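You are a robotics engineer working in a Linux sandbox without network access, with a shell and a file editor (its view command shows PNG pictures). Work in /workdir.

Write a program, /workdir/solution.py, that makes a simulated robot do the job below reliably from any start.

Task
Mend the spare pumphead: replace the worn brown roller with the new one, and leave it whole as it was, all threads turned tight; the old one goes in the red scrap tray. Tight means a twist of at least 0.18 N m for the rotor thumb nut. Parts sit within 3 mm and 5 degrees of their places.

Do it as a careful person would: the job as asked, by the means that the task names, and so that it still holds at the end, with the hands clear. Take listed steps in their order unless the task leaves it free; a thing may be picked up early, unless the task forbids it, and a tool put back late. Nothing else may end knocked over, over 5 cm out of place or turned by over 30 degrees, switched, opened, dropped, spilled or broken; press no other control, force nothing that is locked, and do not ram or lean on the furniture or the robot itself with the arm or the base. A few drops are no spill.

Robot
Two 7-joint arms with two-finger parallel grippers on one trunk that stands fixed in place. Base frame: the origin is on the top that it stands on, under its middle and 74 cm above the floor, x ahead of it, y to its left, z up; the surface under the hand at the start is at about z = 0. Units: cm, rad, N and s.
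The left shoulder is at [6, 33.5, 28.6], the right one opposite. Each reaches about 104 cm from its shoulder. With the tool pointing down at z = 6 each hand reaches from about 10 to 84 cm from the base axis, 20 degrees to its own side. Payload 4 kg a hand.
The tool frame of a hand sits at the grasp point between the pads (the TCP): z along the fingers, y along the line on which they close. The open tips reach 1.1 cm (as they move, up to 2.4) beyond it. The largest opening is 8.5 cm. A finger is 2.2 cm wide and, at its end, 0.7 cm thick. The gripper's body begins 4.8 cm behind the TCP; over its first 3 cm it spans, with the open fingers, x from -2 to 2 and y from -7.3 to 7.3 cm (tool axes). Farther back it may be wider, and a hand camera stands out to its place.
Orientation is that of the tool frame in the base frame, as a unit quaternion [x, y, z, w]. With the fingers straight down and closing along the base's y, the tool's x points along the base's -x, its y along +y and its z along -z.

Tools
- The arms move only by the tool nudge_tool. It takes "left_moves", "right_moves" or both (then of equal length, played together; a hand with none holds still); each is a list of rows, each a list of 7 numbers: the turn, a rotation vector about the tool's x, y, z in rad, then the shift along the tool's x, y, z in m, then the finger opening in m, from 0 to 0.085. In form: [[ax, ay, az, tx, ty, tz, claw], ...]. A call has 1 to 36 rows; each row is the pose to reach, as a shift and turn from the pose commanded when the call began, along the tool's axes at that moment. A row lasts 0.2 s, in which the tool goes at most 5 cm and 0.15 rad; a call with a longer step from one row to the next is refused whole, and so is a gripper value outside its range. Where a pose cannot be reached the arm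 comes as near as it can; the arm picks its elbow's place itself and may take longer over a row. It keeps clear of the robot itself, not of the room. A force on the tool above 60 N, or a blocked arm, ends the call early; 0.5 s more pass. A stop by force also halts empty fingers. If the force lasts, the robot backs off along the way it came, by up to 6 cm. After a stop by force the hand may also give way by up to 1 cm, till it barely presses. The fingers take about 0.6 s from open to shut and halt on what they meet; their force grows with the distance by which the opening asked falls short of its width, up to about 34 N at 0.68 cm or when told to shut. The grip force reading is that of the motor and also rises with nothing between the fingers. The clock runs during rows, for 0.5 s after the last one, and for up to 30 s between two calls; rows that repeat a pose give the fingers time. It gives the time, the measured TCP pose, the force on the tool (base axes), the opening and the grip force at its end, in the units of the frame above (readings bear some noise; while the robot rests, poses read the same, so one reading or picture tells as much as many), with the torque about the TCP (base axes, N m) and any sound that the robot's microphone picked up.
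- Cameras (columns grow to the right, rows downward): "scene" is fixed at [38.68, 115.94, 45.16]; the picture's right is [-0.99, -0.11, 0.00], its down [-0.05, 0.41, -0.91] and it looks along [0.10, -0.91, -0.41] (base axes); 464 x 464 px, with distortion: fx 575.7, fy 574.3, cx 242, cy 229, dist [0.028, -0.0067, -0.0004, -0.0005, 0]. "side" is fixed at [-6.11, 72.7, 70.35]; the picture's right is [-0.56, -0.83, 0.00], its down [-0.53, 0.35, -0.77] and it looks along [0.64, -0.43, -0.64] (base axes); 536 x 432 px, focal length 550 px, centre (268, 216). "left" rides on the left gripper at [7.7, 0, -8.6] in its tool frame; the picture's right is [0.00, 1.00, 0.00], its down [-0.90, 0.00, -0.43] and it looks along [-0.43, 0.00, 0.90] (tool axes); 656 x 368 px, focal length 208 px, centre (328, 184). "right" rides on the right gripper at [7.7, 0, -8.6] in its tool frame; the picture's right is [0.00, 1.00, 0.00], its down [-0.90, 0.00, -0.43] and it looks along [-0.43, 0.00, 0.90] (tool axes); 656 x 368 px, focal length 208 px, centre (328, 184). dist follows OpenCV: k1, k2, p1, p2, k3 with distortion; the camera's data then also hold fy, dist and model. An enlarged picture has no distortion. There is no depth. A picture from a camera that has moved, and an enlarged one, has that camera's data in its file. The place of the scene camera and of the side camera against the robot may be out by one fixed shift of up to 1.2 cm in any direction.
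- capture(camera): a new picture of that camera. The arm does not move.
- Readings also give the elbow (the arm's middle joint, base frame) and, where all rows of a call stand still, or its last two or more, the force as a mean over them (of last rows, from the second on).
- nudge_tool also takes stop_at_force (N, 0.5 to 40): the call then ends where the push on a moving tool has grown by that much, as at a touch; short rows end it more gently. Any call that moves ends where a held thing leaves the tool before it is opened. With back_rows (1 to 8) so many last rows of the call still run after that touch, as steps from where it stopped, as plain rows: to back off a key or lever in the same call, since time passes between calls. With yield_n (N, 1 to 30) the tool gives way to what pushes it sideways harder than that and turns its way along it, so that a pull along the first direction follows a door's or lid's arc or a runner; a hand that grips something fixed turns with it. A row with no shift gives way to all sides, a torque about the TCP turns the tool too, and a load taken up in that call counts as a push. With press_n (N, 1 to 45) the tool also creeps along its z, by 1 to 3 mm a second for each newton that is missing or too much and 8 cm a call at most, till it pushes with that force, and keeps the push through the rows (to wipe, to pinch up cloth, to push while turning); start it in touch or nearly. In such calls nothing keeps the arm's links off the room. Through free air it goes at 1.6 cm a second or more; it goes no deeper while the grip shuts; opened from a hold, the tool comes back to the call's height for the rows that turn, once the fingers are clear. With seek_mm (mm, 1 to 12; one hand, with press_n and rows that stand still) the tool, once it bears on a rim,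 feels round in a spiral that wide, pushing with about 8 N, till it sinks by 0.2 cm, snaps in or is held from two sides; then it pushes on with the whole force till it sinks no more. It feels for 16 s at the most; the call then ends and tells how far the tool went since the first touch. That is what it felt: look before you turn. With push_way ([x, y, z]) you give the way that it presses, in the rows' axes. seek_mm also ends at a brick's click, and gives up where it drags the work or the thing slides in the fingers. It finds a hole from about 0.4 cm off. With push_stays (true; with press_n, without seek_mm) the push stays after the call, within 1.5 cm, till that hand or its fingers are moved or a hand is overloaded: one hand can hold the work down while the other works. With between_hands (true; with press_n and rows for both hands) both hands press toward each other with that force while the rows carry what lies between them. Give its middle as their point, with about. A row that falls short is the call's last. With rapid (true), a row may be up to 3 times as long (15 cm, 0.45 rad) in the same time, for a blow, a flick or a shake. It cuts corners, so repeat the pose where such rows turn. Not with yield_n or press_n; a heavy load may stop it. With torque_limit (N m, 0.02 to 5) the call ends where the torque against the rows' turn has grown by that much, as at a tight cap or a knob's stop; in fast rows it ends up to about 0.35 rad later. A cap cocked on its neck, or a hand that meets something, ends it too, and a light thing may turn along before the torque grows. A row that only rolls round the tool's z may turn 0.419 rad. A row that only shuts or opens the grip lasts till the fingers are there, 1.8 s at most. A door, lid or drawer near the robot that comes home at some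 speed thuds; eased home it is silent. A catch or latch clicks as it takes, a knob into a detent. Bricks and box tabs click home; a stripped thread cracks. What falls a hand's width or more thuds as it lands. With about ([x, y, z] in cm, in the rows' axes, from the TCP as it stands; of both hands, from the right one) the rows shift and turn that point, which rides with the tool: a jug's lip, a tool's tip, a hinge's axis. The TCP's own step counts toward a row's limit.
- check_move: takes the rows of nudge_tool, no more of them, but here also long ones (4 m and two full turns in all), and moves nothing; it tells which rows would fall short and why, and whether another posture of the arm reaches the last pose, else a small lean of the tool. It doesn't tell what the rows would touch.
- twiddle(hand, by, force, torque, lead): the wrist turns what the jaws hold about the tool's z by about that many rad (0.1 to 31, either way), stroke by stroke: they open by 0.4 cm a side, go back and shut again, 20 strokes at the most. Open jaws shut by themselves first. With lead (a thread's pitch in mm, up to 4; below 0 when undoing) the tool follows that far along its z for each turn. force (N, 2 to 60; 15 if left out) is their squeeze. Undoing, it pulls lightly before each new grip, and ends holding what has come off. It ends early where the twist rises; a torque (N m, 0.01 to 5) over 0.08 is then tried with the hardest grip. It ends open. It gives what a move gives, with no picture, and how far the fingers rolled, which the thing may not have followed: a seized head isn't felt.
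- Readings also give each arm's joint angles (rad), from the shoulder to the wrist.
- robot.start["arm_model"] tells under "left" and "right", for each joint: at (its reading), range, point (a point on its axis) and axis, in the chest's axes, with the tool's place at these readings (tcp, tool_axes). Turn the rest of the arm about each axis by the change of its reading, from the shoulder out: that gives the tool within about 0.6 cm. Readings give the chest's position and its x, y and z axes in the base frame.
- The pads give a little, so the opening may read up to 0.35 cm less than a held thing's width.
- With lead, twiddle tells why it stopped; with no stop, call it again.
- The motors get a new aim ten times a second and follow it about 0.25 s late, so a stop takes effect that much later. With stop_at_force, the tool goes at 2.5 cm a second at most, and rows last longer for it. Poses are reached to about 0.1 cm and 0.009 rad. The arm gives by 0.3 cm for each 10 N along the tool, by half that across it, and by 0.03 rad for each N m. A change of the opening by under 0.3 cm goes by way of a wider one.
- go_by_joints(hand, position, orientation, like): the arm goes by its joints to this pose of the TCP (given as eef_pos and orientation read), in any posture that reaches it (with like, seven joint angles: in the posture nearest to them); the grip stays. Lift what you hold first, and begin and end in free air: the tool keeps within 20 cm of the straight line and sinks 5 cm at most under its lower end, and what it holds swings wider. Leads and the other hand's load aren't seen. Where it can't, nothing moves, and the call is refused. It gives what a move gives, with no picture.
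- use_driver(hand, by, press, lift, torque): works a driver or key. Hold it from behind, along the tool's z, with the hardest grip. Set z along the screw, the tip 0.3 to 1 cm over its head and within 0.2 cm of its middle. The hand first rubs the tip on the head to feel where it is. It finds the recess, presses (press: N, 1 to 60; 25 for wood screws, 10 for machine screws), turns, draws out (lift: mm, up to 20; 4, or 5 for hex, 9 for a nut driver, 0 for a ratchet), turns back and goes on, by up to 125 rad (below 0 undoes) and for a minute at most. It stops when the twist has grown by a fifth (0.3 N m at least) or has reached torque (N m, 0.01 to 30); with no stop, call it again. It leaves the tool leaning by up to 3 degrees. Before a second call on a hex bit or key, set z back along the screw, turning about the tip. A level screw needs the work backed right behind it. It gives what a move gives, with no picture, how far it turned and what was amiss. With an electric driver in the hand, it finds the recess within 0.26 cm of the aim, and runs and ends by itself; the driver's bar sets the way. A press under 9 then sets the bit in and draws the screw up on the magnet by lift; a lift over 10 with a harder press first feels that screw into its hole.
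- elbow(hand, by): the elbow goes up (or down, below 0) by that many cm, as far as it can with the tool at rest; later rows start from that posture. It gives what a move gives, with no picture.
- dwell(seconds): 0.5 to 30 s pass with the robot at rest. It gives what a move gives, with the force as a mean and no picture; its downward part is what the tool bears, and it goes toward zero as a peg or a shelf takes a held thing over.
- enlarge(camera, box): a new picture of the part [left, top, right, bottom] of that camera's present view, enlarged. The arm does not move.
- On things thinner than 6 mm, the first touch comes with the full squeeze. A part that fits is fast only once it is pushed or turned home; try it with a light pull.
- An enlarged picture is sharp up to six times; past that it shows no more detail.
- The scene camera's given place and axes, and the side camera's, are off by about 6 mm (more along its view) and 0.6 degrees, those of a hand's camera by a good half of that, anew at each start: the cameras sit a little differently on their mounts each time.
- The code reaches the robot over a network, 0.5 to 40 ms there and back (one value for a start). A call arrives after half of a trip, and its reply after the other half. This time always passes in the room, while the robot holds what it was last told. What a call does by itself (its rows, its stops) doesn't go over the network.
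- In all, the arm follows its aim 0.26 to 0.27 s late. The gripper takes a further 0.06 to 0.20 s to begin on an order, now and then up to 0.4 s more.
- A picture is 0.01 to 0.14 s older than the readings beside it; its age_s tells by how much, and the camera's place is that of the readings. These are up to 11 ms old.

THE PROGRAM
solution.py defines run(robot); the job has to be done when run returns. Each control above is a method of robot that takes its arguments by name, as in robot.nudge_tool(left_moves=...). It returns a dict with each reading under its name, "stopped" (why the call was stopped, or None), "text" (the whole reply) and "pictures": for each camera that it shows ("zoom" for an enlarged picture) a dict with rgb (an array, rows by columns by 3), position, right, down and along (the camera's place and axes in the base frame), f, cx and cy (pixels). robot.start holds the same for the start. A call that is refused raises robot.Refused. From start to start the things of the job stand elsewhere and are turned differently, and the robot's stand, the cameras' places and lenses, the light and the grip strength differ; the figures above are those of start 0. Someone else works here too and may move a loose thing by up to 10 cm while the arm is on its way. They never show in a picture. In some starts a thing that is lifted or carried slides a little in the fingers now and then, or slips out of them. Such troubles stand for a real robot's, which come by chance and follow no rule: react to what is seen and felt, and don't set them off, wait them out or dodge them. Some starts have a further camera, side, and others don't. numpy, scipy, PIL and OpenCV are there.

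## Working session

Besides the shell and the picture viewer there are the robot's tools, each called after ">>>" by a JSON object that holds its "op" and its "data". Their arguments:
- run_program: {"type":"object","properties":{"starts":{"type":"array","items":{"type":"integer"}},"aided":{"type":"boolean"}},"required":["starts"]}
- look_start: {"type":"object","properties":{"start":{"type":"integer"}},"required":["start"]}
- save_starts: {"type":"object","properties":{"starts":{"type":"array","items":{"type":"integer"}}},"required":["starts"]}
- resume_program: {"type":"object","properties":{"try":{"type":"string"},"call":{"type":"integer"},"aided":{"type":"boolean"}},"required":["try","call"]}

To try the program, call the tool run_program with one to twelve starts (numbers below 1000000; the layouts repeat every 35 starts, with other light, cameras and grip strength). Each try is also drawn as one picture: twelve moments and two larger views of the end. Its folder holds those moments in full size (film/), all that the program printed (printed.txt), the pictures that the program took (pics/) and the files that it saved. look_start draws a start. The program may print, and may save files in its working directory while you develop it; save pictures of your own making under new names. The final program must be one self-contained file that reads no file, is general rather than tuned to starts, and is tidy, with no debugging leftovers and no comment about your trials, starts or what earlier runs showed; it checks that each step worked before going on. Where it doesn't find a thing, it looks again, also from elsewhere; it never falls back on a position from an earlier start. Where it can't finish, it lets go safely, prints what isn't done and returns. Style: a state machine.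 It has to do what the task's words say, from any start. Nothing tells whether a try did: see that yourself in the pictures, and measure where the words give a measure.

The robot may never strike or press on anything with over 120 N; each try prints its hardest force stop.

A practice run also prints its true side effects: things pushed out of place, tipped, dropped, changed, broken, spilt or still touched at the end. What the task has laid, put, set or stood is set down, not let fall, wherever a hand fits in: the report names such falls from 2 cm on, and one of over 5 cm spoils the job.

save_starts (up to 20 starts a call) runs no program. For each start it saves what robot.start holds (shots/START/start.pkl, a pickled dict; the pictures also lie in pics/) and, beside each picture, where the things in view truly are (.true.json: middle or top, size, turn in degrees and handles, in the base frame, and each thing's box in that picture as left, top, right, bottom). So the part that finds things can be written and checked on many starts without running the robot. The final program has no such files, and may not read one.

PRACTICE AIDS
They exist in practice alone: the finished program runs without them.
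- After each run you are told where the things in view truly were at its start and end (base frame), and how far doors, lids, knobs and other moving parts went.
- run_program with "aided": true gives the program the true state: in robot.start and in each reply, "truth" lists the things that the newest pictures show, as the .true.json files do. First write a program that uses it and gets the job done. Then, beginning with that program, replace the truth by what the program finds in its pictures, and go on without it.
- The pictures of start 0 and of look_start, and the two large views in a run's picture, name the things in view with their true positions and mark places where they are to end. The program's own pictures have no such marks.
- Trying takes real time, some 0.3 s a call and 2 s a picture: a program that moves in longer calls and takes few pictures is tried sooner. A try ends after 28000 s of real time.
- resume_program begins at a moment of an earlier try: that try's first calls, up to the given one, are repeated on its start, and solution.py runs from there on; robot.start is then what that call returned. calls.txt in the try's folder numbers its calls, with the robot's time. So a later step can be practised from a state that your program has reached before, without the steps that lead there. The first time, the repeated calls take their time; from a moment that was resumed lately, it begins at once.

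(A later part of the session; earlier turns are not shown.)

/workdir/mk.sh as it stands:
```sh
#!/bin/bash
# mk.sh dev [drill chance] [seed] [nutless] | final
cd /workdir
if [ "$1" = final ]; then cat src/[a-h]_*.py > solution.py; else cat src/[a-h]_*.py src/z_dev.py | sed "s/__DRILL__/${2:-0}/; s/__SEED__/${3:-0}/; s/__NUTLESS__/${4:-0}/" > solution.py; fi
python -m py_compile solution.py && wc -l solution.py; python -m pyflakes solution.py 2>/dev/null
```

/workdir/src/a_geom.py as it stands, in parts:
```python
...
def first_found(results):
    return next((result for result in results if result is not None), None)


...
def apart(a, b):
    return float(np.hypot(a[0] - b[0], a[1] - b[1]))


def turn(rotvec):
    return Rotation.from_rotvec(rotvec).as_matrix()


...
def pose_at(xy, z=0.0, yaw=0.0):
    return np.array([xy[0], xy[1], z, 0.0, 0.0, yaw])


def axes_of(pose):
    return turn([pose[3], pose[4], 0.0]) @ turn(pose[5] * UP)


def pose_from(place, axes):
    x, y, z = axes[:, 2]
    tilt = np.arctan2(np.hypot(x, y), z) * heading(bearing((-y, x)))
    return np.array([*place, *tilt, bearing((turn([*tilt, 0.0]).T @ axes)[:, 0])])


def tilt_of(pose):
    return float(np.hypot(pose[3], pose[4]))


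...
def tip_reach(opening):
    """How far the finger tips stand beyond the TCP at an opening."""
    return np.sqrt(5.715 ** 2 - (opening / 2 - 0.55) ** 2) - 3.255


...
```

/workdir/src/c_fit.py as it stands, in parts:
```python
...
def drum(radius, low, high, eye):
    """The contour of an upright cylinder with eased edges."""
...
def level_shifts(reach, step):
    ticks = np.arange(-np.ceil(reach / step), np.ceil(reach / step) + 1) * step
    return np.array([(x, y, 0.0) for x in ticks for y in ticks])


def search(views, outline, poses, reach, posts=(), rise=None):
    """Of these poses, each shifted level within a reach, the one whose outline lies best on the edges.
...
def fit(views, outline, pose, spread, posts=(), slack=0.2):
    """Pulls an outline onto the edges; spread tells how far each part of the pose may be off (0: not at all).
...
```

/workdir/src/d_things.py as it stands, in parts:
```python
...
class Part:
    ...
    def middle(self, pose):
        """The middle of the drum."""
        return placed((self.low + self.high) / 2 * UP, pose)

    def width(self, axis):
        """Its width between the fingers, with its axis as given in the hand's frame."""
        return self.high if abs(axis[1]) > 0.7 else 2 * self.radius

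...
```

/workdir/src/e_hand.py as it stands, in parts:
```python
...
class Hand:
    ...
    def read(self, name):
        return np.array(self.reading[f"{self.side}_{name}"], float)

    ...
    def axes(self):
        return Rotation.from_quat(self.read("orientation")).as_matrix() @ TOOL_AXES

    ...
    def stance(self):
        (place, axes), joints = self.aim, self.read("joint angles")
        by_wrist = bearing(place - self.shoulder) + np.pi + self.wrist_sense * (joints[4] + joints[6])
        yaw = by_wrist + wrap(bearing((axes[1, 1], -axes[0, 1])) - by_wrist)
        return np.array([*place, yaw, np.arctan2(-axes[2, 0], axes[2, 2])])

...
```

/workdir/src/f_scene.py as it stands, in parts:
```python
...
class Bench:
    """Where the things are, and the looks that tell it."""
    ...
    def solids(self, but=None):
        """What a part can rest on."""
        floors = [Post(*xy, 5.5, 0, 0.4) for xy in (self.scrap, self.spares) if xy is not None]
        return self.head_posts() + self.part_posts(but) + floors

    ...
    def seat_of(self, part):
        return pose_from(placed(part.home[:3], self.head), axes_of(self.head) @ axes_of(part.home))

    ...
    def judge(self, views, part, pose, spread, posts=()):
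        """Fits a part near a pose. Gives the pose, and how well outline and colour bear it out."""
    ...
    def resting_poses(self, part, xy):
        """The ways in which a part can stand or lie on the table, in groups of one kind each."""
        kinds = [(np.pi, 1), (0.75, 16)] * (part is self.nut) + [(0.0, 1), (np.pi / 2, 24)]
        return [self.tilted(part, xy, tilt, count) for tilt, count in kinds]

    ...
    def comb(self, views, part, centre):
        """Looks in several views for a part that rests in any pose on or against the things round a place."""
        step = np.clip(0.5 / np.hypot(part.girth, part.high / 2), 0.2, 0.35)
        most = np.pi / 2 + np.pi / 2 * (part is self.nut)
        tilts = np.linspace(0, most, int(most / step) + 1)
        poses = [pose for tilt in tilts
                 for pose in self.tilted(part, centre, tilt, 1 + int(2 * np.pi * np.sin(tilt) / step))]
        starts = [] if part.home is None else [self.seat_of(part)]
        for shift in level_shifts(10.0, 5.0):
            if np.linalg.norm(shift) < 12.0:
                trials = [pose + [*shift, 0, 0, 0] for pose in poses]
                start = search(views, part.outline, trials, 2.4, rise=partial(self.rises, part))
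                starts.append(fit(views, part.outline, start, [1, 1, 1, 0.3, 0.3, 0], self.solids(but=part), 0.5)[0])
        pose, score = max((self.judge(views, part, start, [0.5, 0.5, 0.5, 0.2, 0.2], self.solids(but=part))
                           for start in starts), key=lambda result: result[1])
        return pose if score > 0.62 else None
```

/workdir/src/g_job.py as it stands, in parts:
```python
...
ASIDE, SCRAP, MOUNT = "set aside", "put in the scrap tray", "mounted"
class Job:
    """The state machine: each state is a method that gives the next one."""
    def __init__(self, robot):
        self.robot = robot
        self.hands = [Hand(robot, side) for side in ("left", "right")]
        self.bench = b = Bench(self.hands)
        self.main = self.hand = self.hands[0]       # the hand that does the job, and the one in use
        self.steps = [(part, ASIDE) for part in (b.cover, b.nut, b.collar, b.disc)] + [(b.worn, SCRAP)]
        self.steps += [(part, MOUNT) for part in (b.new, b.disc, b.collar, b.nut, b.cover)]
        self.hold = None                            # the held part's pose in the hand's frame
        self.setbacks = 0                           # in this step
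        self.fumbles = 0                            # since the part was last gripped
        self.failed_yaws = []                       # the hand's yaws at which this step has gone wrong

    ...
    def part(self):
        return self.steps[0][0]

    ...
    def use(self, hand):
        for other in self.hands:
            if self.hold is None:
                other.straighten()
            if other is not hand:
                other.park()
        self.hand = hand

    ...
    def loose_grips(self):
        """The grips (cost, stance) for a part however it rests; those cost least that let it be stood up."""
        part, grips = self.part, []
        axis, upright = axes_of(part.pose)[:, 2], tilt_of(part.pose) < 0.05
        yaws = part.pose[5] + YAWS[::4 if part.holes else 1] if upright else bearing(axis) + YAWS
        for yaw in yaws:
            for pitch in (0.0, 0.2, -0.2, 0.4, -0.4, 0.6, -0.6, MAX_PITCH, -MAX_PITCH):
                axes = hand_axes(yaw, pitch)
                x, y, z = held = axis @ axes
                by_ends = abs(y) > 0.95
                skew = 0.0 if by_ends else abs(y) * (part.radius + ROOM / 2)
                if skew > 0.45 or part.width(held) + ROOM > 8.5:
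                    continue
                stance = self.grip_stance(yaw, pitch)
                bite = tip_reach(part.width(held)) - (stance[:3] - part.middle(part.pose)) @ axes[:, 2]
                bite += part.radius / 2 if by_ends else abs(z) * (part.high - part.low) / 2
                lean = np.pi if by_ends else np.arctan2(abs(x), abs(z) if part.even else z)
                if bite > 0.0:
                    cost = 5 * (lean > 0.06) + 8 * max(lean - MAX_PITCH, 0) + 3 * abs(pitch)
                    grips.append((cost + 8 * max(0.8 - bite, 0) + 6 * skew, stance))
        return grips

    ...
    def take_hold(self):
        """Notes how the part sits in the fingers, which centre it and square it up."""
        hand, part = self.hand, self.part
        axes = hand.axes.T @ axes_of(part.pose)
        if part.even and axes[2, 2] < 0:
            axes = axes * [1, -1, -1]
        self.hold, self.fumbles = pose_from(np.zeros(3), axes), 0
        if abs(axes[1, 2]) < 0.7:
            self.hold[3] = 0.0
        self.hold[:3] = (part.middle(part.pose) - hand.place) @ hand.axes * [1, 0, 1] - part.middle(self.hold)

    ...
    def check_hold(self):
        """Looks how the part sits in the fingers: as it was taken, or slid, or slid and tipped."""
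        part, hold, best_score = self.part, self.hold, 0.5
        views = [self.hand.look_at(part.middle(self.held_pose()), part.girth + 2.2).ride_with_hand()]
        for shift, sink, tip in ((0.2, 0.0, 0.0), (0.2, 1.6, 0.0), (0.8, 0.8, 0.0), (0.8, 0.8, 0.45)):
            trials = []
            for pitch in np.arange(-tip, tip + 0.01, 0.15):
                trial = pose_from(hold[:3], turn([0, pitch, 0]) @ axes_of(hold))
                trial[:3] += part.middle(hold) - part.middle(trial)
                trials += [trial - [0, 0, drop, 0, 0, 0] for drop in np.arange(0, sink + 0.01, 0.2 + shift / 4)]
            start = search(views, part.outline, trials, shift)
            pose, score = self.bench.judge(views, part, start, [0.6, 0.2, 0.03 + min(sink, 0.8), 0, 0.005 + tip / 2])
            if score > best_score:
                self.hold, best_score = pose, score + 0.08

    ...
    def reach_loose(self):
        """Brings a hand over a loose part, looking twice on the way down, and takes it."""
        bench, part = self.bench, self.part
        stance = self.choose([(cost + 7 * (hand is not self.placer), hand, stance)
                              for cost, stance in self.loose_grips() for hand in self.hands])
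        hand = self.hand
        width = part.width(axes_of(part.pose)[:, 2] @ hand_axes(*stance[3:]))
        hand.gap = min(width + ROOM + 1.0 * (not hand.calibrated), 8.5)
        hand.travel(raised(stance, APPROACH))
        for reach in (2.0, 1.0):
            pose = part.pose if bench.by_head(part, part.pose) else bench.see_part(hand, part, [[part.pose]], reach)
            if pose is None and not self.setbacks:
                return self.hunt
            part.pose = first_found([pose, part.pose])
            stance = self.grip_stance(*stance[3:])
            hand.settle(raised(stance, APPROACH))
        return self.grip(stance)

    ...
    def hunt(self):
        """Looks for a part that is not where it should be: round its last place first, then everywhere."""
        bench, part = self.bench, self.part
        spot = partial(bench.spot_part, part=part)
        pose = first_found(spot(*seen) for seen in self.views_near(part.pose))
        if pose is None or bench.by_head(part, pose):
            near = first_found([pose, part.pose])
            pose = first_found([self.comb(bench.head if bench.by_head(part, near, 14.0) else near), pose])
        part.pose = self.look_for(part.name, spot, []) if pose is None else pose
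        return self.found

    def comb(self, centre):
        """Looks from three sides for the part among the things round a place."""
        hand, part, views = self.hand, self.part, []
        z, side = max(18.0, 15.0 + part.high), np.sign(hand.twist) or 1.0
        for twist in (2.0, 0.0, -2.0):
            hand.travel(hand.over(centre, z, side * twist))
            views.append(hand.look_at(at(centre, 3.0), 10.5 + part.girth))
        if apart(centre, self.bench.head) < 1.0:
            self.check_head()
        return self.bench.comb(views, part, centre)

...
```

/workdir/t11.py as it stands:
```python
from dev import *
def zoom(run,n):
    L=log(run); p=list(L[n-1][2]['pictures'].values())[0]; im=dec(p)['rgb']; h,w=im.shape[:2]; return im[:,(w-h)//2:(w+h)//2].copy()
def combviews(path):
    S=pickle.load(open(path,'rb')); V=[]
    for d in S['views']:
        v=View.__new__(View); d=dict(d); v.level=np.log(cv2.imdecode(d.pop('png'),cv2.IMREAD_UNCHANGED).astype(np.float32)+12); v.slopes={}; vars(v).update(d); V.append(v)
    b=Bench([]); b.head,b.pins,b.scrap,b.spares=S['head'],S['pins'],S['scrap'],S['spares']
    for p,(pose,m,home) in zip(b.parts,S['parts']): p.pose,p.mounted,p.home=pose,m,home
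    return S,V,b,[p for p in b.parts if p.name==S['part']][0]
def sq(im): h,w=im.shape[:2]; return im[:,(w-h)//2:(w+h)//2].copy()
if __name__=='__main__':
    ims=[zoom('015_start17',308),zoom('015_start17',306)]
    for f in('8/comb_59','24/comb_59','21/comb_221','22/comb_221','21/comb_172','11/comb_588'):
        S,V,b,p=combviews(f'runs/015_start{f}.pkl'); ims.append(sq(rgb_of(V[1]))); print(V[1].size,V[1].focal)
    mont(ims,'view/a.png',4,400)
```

```bash
cd /workdir; python - <<'EOF'
def sub(path, a, b):
    s = open(path).read()
    assert s.count(a) == 1, (path, a, s.count(a))
    open(path, 'w').write(s.replace(a, b))
H, J, S, D = 'src/e_hand.py', 'src/g_job.py', 'src/f_scene.py', 'src/d_things.py'
sub(D, '''    def width(self, axis):
''', '''    def tipped(self, pose, rotvec):
        """A pose turned about the middle of the drum."""
        turned = pose_from(pose[:3], turn(rotvec) @ axes_of(pose))
        return turned + [*(self.middle(pose) - self.middle(turned)), 0, 0, 0]

    def width(self, axis):
''')
sub(J, '''            trials = []
            for pitch in np.arange(-tip, tip + 0.01, 0.15):
                trial = pose_from(hold[:3], turn([0, pitch, 0]) @ axes_of(hold))
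                trial[:3] += part.middle(hold) - part.middle(trial)
                trials += [trial - [0, 0, drop, 0, 0, 0] for drop in np.arange(0, sink + 0.01, 0.2 + shift / 4)]
''', '''            trials = [part.tipped(hold, [0, pitch, 0]) - [0, 0, drop, 0, 0, 0]
                      for pitch in np.arange(-tip, tip + 0.01, 0.15)
                      for drop in np.arange(0, sink + 0.01, 0.2 + shift / 4)]
''')
sub(S, '''        starts = [] if part.home is None else [self.seat_of(part)]
        for shift in level_shifts(10.0, 5.0):
            if np.linalg.norm(shift) < 12.0:
                trials = [pose + [*shift, 0, 0, 0] for pose in poses]
                start = search(views, part.outline, trials, 2.4, rise=partial(self.rises, part))
                starts.append(fit(views, part.outline, start, [1, 1, 1, 0.3, 0.3, 0], self.solids(but=part), 0.5)[0])
        pose, score = max((self.judge(views, part, start, [0.5, 0.5, 0.5, 0.2, 0.2], self.solids(but=part))
                           for start in starts), key=lambda result: result[1])
        return pose if score > 0.62 else None
''', '''        posts, results = self.solids(but=part), []

        def weigh(start, slack=0.5):
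            start = fit(views, part.outline, start, [1, 1, 1, 0.3, 0.3, 0], posts, slack)[0]
            results.append(self.judge(views, part, start, [0.5, 0.5, 0.5, 0.2, 0.2], posts))
            results.sort(key=lambda result: -result[1])

        if part.home is not None:
            weigh(self.seat_of(part), 0.2)
        for shift in level_shifts(10.0, 5.0):
            if np.linalg.norm(shift) < 12.0:
                trials = [pose + [*shift, 0, 0, 0] for pose in poses]
                weigh(search(views, part.outline, trials, 2.4, rise=partial(self.rises, part)))
        for count in (3, 1, 1):
            for pose, _ in results[:count]:
                for rotvec in 1.2 * step * np.vstack([np.eye(3), -np.eye(3)]):
                    weigh(part.tipped(pose, rotvec))
        return results[0][0] if results[0][1] > 0.62 else None
''')
sub(J, '''                bite = tip_reach(part.width(held)) - (stance[:3] - part.middle(part.pose)) @ axes[:, 2]
                bite += part.radius / 2 if by_ends else abs(z) * (part.high - part.low) / 2
''', '''                length = 0.0 if by_ends else part.high - part.low
                line = (part.middle(part.pose) - stance[:3]) @ axes + np.linspace(-0.5, 0.5, 11)[:, None] * length * held
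                bite = np.minimum(line[:, 2] + tip_reach(part.width(held)), 1.1 - np.abs(line[:, 0])).max()
                bite += by_ends * part.radius / 2
''')
sub(J, '''            if pose is None and not self.setbacks:
                return self.hunt
''', '''            if pose is None and not self.doubted:
                self.doubted = True
                return self.hunt
''')
sub(J, '''        self.hold, self.fumbles = pose_from(np.zeros(3), axes), 0
''', '''        self.hold, self.fumbles, self.doubted = pose_from(np.zeros(3), axes), 0, False
''')
sub(J, '''        self.failed_yaws = []                       # the''', '''        self.doubted = False                        # since then, whether a close look has missed the part
        self.failed_yaws = []                       # the''')
sub(J, '''        spot = partial(bench.spot_part, part=part)
        pose = first_found(''', '''        self.use(self.main if apart(part.pose, self.main.shoulder) < 70 else self.hand)
        spot = partial(bench.spot_part, part=part)
        pose = first_found(''')
sub(J, '''        if apart(centre, self.bench.head) < 1.0:
''', '''        if hand is self.main and apart(centre, self.bench.head) < 1.0:
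''')
EOF
awk 'length > 120 {print FILENAME": "FNR}' src/[a-h]*.py; cat /tmp/comb_before.txt | wc -l
```

```text
src/g_job.py: 175
16
```

```bash
cd /workdir; cat /tmp/comb_before.txt
```

```text
57
11/comb_56       cover        true d  3.4 z  9.0 tilt  26 | right 0.82 wrong 0.20 | best err  0.09 tilt   25 rise -0.05 cpu 120
11/comb_168      collar       true d  0.0 z  7.2 tilt   0 | right 0.87 wrong 0.22 | best err  0.05 tilt    4 rise 0.08 cpu 22
11/comb_222      disc         true d  8.3 z  1.8 tilt  33 | right 0.93 wrong 0.44 | best err  0.13 tilt   32 rise -0.01 cpu 81
11/comb_306      disc         true d 10.7 z  0.3 tilt   0 | right 0.73 wrong 0.62 | best err  0.10 tilt    1 rise -0.03 cpu 93
11/comb_466      thumb nut    true d 23.8 z  1.1 tilt  42 | right 0.93 wrong 0.40 | best err  0.15 tilt   44 rise 0.05 cpu 58
11/comb_588      cover        true d 10.9 z  5.3 tilt  10 | right 0.79 wrong 0.26 | best err  0.11 tilt   10 rise 0.00 cpu 133
13/comb_61       cover        true d  3.3 z  9.0 tilt  26 | right 0.77 wrong 0.26 | best err  0.18 tilt   25 rise -0.33 cpu 111
14/comb_60       cover        true d  3.3 z  9.1 tilt  26 | right 0.85 wrong 0.57 | best err  0.17 tilt   26 rise -0.15 cpu 109
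14/comb_173      collar       true d  0.2 z  7.2 tilt   0 | right 0.90 wrong 0.14 | best err  0.19 tilt    6 rise 0.09 cpu 22
14/comb_213      disc         true d  8.7 z  1.2 tilt  19 | right 0.94 wrong 0.44 | best err  0.13 tilt   18 rise -0.02 cpu 75
14/comb_232      disc         true d  9.7 z  0.3 tilt   0 | right 0.96 wrong 0.49 | best err  0.15 tilt    1 rise 0.13 cpu 76
14/comb_368      collar       true d  8.6 z  0.6 tilt 180 | right 0.92 wrong 0.18 | best err  0.27 tilt    3 rise 0.24 cpu 23
17/comb_62       cover        true d  3.3 z  8.9 tilt  24 | right 0.78 wrong 0.28 | best err  0.15 tilt   24 rise -0.11 cpu 121
17/comb_156      collar       true d  0.2 z  7.2 tilt   0 | right 0.85 wrong 0.16 | best err  0.15 tilt    5 rise 0.07 cpu 23
17/comb_211      disc         true d  8.7 z  1.3 tilt  21 | right 0.94 wrong 0.47 | best err  0.11 tilt   21 rise -0.13 cpu 81
21/comb_83       thumb nut    true d 10.0 z  1.3 tilt  90 | right 0.44 wrong 0.43 | best err  0.40 tilt   65 rise -0.06 cpu 49
21/comb_172      disc         true d  2.2 z  6.3 tilt  55 | right 0.67 wrong 0.50 | best err  0.17 tilt   54 rise -0.27 cpu 73
21/comb_221      worn roller  true d  2.1 z  4.5 tilt  89 | right 0.66 wrong 0.16 | best err  0.31 tilt   78 rise -0.02 cpu 27
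22/comb_68       cover        true d  0.2 z  7.7 tilt   0 | right 0.91 wrong 0.32 | best err  0.20 tilt    0 rise -0.18 cpu 104
22/comb_185      disc         true d  9.1 z  1.3 tilt  21 | right 0.92 wrong 0.68 | best err  0.23 tilt   20 rise 0.03 cpu 66
22/comb_221      disc         true d 11.4 z  2.8 tilt  90 | right 0.00 wrong 0.55 | best err 15.38 tilt   66 rise 0.53 cpu 63
24/comb_59       cover        true d  1.9 z  8.2 tilt  10 | right 0.76 wrong 0.26 | best err  0.11 tilt   10 rise -0.03 cpu 95
8/comb_59        cover        true d  3.2 z  9.0 tilt  25 | right 0.75 wrong 0.25 | best err  0.13 tilt   24 rise -0.19 cpu 93
44/comb_145      collar       true d  5.0 z  4.1 tilt  87 | right 0.79 wrong 0.27 | best err  0.31 tilt   87 rise 0.03 cpu 19
44/comb_188      disc         true d  0.1 z  6.3 tilt   0 | right 0.42 wrong 0.91 | best err 10.49 tilt   20 rise -0.08 cpu 60
49/comb_101      collar       true d  1.6 z  7.6 tilt  92 | right 0.77 wrong 0.19 | best err  0.09 tilt   88 rise -0.06 cpu 21
49/comb_158      disc         true d 10.8 z  1.1 tilt  17 | right 0.61 wrong 0.64 | best err 21.98 tilt   56 rise 0.53 cpu 64
49/comb_304      collar       true d  2.2 z  7.1 tilt   2 | right 0.88 wrong 0.52 | best err  0.15 tilt    2 rise 0.20 cpu 22
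50/comb_83       cover        true d  0.2 z  7.7 tilt   0 | right 0.91 wrong 0.24 | best err  0.45 tilt    0 rise -0.57 cpu 87
51/comb_116      disc         true d  8.8 z  1.2 tilt  20 | right 0.89 wrong 0.66 | best err  0.18 tilt   19 rise -0.09 cpu 76
51/comb_229      collar       true d  8.9 z  1.1 tilt  90 | right 0.00 wrong 0.40 | best err  0.59 tilt   23 rise 0.34 cpu 27
52/comb_188      disc         true d  8.9 z  1.1 tilt  16 | right 0.92 wrong 0.55 | best err  0.12 tilt   15 rise -0.07 cpu 71
53/comb_196      collar       true d  9.2 z  0.6 tilt   0 | right 0.84 wrong 0.16 | best err  0.09 tilt    3 rise 0.03 cpu 25
54/comb_127      disc         true d  0.0 z  7.3 tilt  14 | right 0.88 wrong 0.48 | best err  0.09 tilt   13 rise -0.44 cpu 72
54/comb_230      disc         true d  8.7 z  1.3 tilt  21 | right 0.95 wrong 0.47 | best err  0.15 tilt   21 rise 0.04 cpu 84
57/comb_98       thumb nut    true d  0.1 z  9.2 tilt   0 | right 0.80 wrong 0.54 | best err  0.18 tilt    4 rise -0.54 cpu 67
```

```bash
cd /workdir; python - <<'EOF'
def sub(path, a, b):
    s = open(path).read()
    assert s.count(a) == 1, (path, a, s.count(a))
    open(path, 'w').write(s.replace(a, b))
J='src/g_job.py'
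sub(J, '''                length = 0.0 if by_ends else part.high - part.low
                line = (part.middle(part.pose) - stance[:3]) @ axes + np.linspace(-0.5, 0.5, 11)[:, None] * length * held
''', '''                along = np.linspace(-0.5, 0.5, 11)[:, None] * (0.0 if by_ends else part.high - part.low)
                line = (part.middle(part.pose) - stance[:3]) @ axes + along * held
''')
EOF
cat > t34.py <<'EOF'
from dev import *
# grips offered for each part in each resting pose, on a free table
b=Bench([]); b.head=pose_at((100,100)); job=Job.__new__(Job); job.bench=b
for part in b.parts[:5]:
    job.steps=[(part,MOUNT)]
    for g in b.resting_poses(part,np.array([40.,0])):
        part.pose=g[0]; G=sorted(job.loose_grips(),key=lambda x:x[0])
        print(part.name,round(tilt_of(g[0]),2),len(G),[(round(c,1),round(s[2],2),round(s[4],2)) for c,s in G[:1]+G[len(G)//4::max(len(G)//4,1)]])
    part.pose=None
EOF
python t34.py; mv src src_new; cp -r old/v2d src; python t34.py; rm -r src; mv src_new src
```

```text
cover 0.0 216 [(np.float64(0.0), np.float64(9.7), np.float64(0.0)), (np.float64(5.6), np.float64(9.83), np.float64(0.2)), (np.float64(6.2), np.float64(9.88), np.float64(0.4)), (np.float64(6.8), np.float64(9.86), np.float64(0.6))]
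cover 1.57 18 [(np.float64(7.4), np.float64(5.73), np.float64(0.78)), (np.float64(9.3), np.float64(6.02), np.float64(0.4)), (np.float64(11.3), np.float64(6.13), np.float64(0.0)), (np.float64(15.7), np.float64(6.02), np.float64(-0.4)), (np.float64(19.9), np.float64(5.73), np.float64(-0.78))]
thumb nut 3.14 216 [(np.float64(21.6), np.float64(2.7), np.float64(-0.78)), (np.float64(22.1), np.float64(2.76), np.float64(0.6)), (np.float64(22.7), np.float64(2.76), np.float64(0.4)), (np.float64(22.9), np.float64(2.68), np.float64(-0.2))]
thumb nut 0.75 54 [(np.float64(2.4), np.float64(2.7), np.float64(0.78)), (np.float64(6.8), np.float64(2.76), np.float64(-0.6)), (np.float64(8.4), np.float64(2.76), np.float64(-0.4)), (np.float64(11.2), np.float64(2.76), np.float64(0.4)), (np.float64(15.4), np.float64(2.7), np.float64(0.78))]
thumb nut 0.0 216 [(np.float64(0.0), np.float64(2.7), np.float64(0.0)), (np.float64(5.6), np.float64(2.68), np.float64(0.2)), (np.float64(6.2), np.float64(2.76), np.float64(0.4)), (np.float64(6.8), np.float64(2.76), np.float64(0.6))]
thumb nut 1.57 72 [(np.float64(8.2), np.float64(2.7), np.float64(0.78)), (23.9, np.float64(2.55), np.float64(0.0)), (25.1, np.float64(2.79), np.float64(0.4)), (25.7, np.float64(2.79), np.float64(0.6))]
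collar 0.0 216 [(np.float64(0.0), np.float64(2.65), np.float64(0.0)), (np.float64(5.6), np.float64(2.69), np.float64(0.2)), (np.float64(7.2), np.float64(2.77), np.float64(0.4)), (np.float64(9.4), np.float64(2.77), np.float64(0.6))]
collar 1.57 72 [(np.float64(9.1), np.float64(2.71), np.float64(0.78)), (23.9, np.float64(2.85), np.float64(0.0)), (25.1, np.float64(2.8), np.float64(0.4)), (25.7, np.float64(2.8), np.float64(0.6))]
disc 0.0 30 [(np.float64(2.4), np.float64(2.1), np.float64(0.0)), (np.float64(9.7), np.float64(2.27), np.float64(-0.2)), (np.float64(9.7), np.float64(2.27), np.float64(0.2)), (np.float64(11.9), np.float64(2.37), np.float64(-0.4)), (np.float64(11.9), np.float64(2.37), np.float64(0.4))]
disc 1.57 72 [(np.float64(8.2), np.float64(3.85), np.float64(0.78)), (23.9, np.float64(4.29), np.float64(0.0)), (25.1, np.float64(4.17), np.float64(0.4)), (25.7, np.float64(4.03), np.float64(0.6))]
worn roller 0.0 216 [(np.float64(0.0), np.float64(3.5), np.float64(0.0)), (np.float64(5.6), np.float64(3.45), np.float64(0.2)), (np.float64(6.2), np.float64(3.32), np.float64(0.4)), (np.float64(7.7), np.float64(3.1), np.float64(0.6))]
worn roller 1.57 72 [(np.float64(9.4), np.float64(2.71), np.float64(0.78)), (23.9, np.float64(3.0), np.float64(0.0)), (25.1, np.float64(2.84), np.float64(0.4)), (25.7, np.float64(2.77), np.float64(0.6))]
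cover 0.0 216 [(np.float64(0.0), np.float64(9.7), np.float64(0.0)), (np.float64(5.6), np.float64(9.83), np.float64(0.2)), (np.float64(6.2), np.float64(9.88), np.float64(0.4)), (np.float64(6.8), np.float64(9.86), np.float64(0.6))]
cover 1.57 18 [(np.float64(7.4), np.float64(5.73), np.float64(0.78)), (np.float64(9.3), np.float64(6.02), np.float64(0.4)), (np.float64(11.3), np.float64(6.13), np.float64(0.0)), (np.float64(15.7), np.float64(6.02), np.float64(-0.4)), (np.float64(19.9), np.float64(5.73), np.float64(-0.78))]
thumb nut 3.14 216 [(np.float64(21.1), np.float64(2.7), np.float64(0.78)), (np.float64(22.1), np.float64(2.76), np.float64(0.6)), (np.float64(22.7), np.float64(2.76), np.float64(0.4)), (np.float64(22.9), np.float64(2.68), np.float64(-0.2))]
thumb nut 0.75 54 [(np.float64(2.3), np.float64(2.7), np.float64(0.78)), (np.float64(6.8), np.float64(2.76), np.float64(-0.6)), (np.float64(8.4), np.float64(2.76), np.float64(-0.4)), (np.float64(11.2), np.float64(2.76), np.float64(0.4)), (np.float64(15.4), np.float64(2.7), np.float64(0.78))]
thumb nut 0.0 216 [(np.float64(0.0), np.float64(2.7), np.float64(0.0)), (np.float64(5.6), np.float64(2.68), np.float64(0.2)), (np.float64(6.2), np.float64(2.76), np.float64(0.4)), (np.float64(6.8), np.float64(2.76), np.float64(0.6))]
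thumb nut 1.57 72 [(np.float64(7.4), np.float64(2.7), np.float64(0.78)), (23.9, np.float64(2.55), np.float64(0.0)), (25.1, np.float64(2.79), np.float64(0.4)), (25.7, np.float64(2.79), np.float64(0.6))]
collar 0.0 216 [(np.float64(0.0), np.float64(2.65), np.float64(0.0)), (np.float64(5.6), np.float64(2.69), np.float64(0.2)), (np.float64(7.2), np.float64(2.77), np.float64(0.4)), (np.float64(9.4), np.float64(2.77), np.float64(0.6))]
collar 1.57 72 [(np.float64(7.4), np.float64(2.71), np.float64(0.78)), (23.9, np.float64(2.85), np.float64(0.0)), (25.1, np.float64(2.8), np.float64(0.4)), (25.7, np.float64(2.8), np.float64(0.6))]
disc 0.0 30 [(np.float64(2.4), np.float64(2.1), np.float64(0.0)), (np.float64(9.7), np.float64(2.27), np.float64(-0.2)), (np.float64(9.7), np.float64(2.27), np.float64(0.2)), (np.float64(11.9), np.float64(2.37), np.float64(-0.4)), (np.float64(11.9), np.float64(2.37), np.float64(0.4))]
disc 1.57 72 [(np.float64(8.2), np.float64(3.85), np.float64(0.78)), (23.9, np.float64(4.29), np.float64(0.0)), (25.1, np.float64(4.17), np.float64(0.4)), (25.7, np.float64(4.03), np.float64(0.6))]
worn roller 0.0 216 [(np.float64(0.0), np.float64(3.5), np.float64(0.0)), (np.float64(5.6), np.float64(3.45), np.float64(0.2)), (np.float64(6.2), np.float64(3.32), np.float64(0.4)), (np.float64(6.8), np.float64(3.1), np.float64(0.6))]
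worn roller 1.57 72 [(np.float64(7.4), np.float64(2.71), np.float64(0.78)), (23.9, np.float64(3.0), np.float64(0.0)), (25.1, np.float64(2.84), np.float64(0.4)), (25.7, np.float64(2.77), np.float64(0.6))]
```

```bash
cd /workdir; ./mk.sh dev 0.2 7; mkdir -p old/v2e; cp src/* old/v2e/; awk 'length > 120 {print FILENAME": "FNR}' src/[a-h]*.py; tail -22 /tmp/comb_before.txt; cat /tmp/bash_jobs.1000/75005217aa45/rc
```

```text
1735 solution.py
17/comb_211      disc         true d  8.7 z  1.3 tilt  21 | right 0.94 wrong 0.47 | best err  0.11 tilt   21 rise -0.13 cpu 81
21/comb_83       thumb nut    true d 10.0 z  1.3 tilt  90 | right 0.44 wrong 0.43 | best err  0.40 tilt   65 rise -0.06 cpu 49
21/comb_172      disc         true d  2.2 z  6.3 tilt  55 | right 0.67 wrong 0.50 | best err  0.17 tilt   54 rise -0.27 cpu 73
21/comb_221      worn roller  true d  2.1 z  4.5 tilt  89 | right 0.66 wrong 0.16 | best err  0.31 tilt   78 rise -0.02 cpu 27
22/comb_68       cover        true d  0.2 z  7.7 tilt   0 | right 0.91 wrong 0.32 | best err  0.20 tilt    0 rise -0.18 cpu 104
22/comb_185      disc         true d  9.1 z  1.3 tilt  21 | right 0.92 wrong 0.68 | best err  0.23 tilt   20 rise 0.03 cpu 66
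22/comb_221      disc         true d 11.4 z  2.8 tilt  90 | right 0.00 wrong 0.55 | best err 15.38 tilt   66 rise 0.53 cpu 63
24/comb_59       cover        true d  1.9 z  8.2 tilt  10 | right 0.76 wrong 0.26 | best err  0.11 tilt   10 rise -0.03 cpu 95
8/comb_59        cover        true d  3.2 z  9.0 tilt  25 | right 0.75 wrong 0.25 | best err  0.13 tilt   24 rise -0.19 cpu 93
44/comb_145      collar       true d  5.0 z  4.1 tilt  87 | right 0.79 wrong 0.27 | best err  0.31 tilt   87 rise 0.03 cpu 19
44/comb_188      disc         true d  0.1 z  6.3 tilt   0 | right 0.42 wrong 0.91 | best err 10.49 tilt   20 rise -0.08 cpu 60
49/comb_101      collar       true d  1.6 z  7.6 tilt  92 | right 0.77 wrong 0.19 | best err  0.09 tilt   88 rise -0.06 cpu 21
49/comb_158      disc         true d 10.8 z  1.1 tilt  17 | right 0.61 wrong 0.64 | best err 21.98 tilt   56 rise 0.53 cpu 64
49/comb_304      collar       true d  2.2 z  7.1 tilt   2 | right 0.88 wrong 0.52 | best err  0.15 tilt    2 rise 0.20 cpu 22
50/comb_83       cover        true d  0.2 z  7.7 tilt   0 | right 0.91 wrong 0.24 | best err  0.45 tilt    0 rise -0.57 cpu 87
51/comb_116      disc         true d  8.8 z  1.2 tilt  20 | right 0.89 wrong 0.66 | best err  0.18 tilt   19 rise -0.09 cpu 76
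51/comb_229      collar       true d  8.9 z  1.1 tilt  90 | right 0.00 wrong 0.40 | best err  0.59 tilt   23 rise 0.34 cpu 27
52/comb_188      disc         true d  8.9 z  1.1 tilt  16 | right 0.92 wrong 0.55 | best err  0.12 tilt   15 rise -0.07 cpu 71
53/comb_196      collar       true d  9.2 z  0.6 tilt   0 | right 0.84 wrong 0.16 | best err  0.09 tilt    3 rise 0.03 cpu 25
54/comb_127      disc         true d  0.0 z  7.3 tilt  14 | right 0.88 wrong 0.48 | best err  0.09 tilt   13 rise -0.44 cpu 72
54/comb_230      disc         true d  8.7 z  1.3 tilt  21 | right 0.95 wrong 0.47 | best err  0.15 tilt   21 rise 0.04 cpu 84
57/comb_98       thumb nut    true d  0.1 z  9.2 tilt   0 | right 0.80 wrong 0.54 | best err  0.18 tilt    4 rise -0.54 cpu 67cat: /tmp/bash_jobs.1000/75005217aa45/rc: No such file or directory
```

```bash
ps aux | grep t19 | head; free -m; sleep 120; wc -l /tmp/comb_before.txt
```

```text
agent     7911  0.0  0.0   4320  2640 ?        S    01:30   0:00 grep t19
               total        used        free      shared  buff/cache   available
Mem:            3987         555        3246          13         418        3431
Swap:              0           0           0
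43 /tmp/comb_before.txt
```

```bash
cd /workdir; ps aux | grep t19 | head -4; tail -n +38 /tmp/comb_before.txt; wc -l solution.py; grep -n "_DRILL =" solution.py; ls runs | tail -3
```

```text
agent     7938  0.0  0.0   4320  2624 ?        S    01:40   0:00 grep t19
59/comb_61       cover        true d  0.2 z  7.6 tilt   0 | right 0.87 wrong 0.33 | best err  0.20 tilt    0 rise -0.12 cpu 94
59/comb_313      thumb nut    true d  9.4 z  0.9 tilt   0 | right 0.87 wrong 0.47 | best err  0.09 tilt    6 rise 0.06 cpu 64
60/comb_64       cover        true d  0.0 z  7.7 tilt   0 | right 0.86 wrong 0.27 | best err  0.05 tilt    0 rise -0.16 cpu 93
60/comb_175      disc         true d  0.0 z  6.3 tilt   0 | right 0.89 wrong 0.60 | best err  0.06 tilt    1 rise -0.07 cpu 70
61/comb_102      collar       true d  7.7 z  1.1 tilt  90 | right 0.74 wrong 0.57 | best err  0.16 tilt   85 rise 0.84 cpu 24
62/comb_138      worn roller  true d  2.0 z  5.0 tilt  35 | right 0.78 wrong 0.47 | best err  0.12 tilt   35 rise -0.10 cpu 29
65/comb_94       thumb nut    true d  8.7 z  0.9 tilt 180 | right 0.53 wrong 0.77 | best err  0.60 tilt   49 rise 0.58 cpu 50
65/comb_339      disc         true d  8.5 z  1.2 tilt 161 | right 0.92 wrong 0.56 | best err  0.16 tilt   18 rise -0.07 cpu 67
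66/comb_227      thumb nut    true d  8.1 z  1.3 tilt  90 | right 0.49 wrong 0.58 | best err  0.75 tilt    9 rise 0.32 cpu 62
67/comb_111      disc         true d 10.3 z  1.2 tilt  19 | right 0.95 wrong 0.62 | best err  0.21 tilt   19 rise 0.05 cpu 71
67/comb_153      worn roller  true d  9.7 z  1.0 tilt  90 | right 0.83 wrong 0.17 | best err  0.14 tilt   90 rise -0.12 cpu 29
69/comb_138      disc         true d  1.9 z  6.3 tilt  56 | right 0.00 wrong 0.36 | best err  4.44 tilt   67 rise 0.14 cpu 68
71/comb_140      worn roller  true d  7.0 z  2.6 tilt   0 | right 0.87 wrong 0.12 | best err  0.14 tilt    1 rise -0.31 cpu 29
71/comb_274      thumb nut    true d  7.7 z  0.9 tilt 180 | right 0.86 wrong 0.55 | best err  0.41 tilt   19 rise 0.46 cpu 60
64/comb_121      disc         true d 19.9 z  1.2 tilt  18 | right 0.90 wrong 0.25 | best err  0.09 tilt   19 rise -0.02 cpu 60
67/comb_110      disc         true d  8.9 z  1.1 tilt  17 | right 0.94 wrong 0.60 | best err  0.14 tilt   16 rise 0.04 cpu 75
67/comb_207      new roller   true d  9.7 z  1.2 tilt   0 | right 0.67 wrong 0.50 | best err  0.35 tilt   20 rise 0.31 cpu 29
72/comb_125      disc         true d  9.2 z  1.5 tilt  27 | right 0.88 wrong 0.46 | best err  0.11 tilt   26 rise -0.03 cpu 73
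73/comb_101      collar       true d  1.3 z  7.6 tilt  92 | right 0.60 wrong 0.18 | best err  0.14 tilt   65 rise 1.64 cpu 23
73/comb_172      collar       true d  0.8 z  7.7 tilt  90 | right 0.00 wrong 0.60 | best err  1.06 tilt   86 rise -0.17 cpu 20
76/comb_242      collar       true d  8.8 z  0.6 tilt 180 | right 0.90 wrong 0.45 | best err  0.18 tilt    7 rise 0.29 cpu 27
1735 solution.py
1641:_DRILL = 0.2      # chance of an injected drop near the head, per carry
021_start74
021_start75
021_start76
```

```bash
cd /workdir; nohup python t19.py 015 018 019 021 > /tmp/comb_after.txt 2>&1 &
sleep 2; echo started
```

```text
started
```

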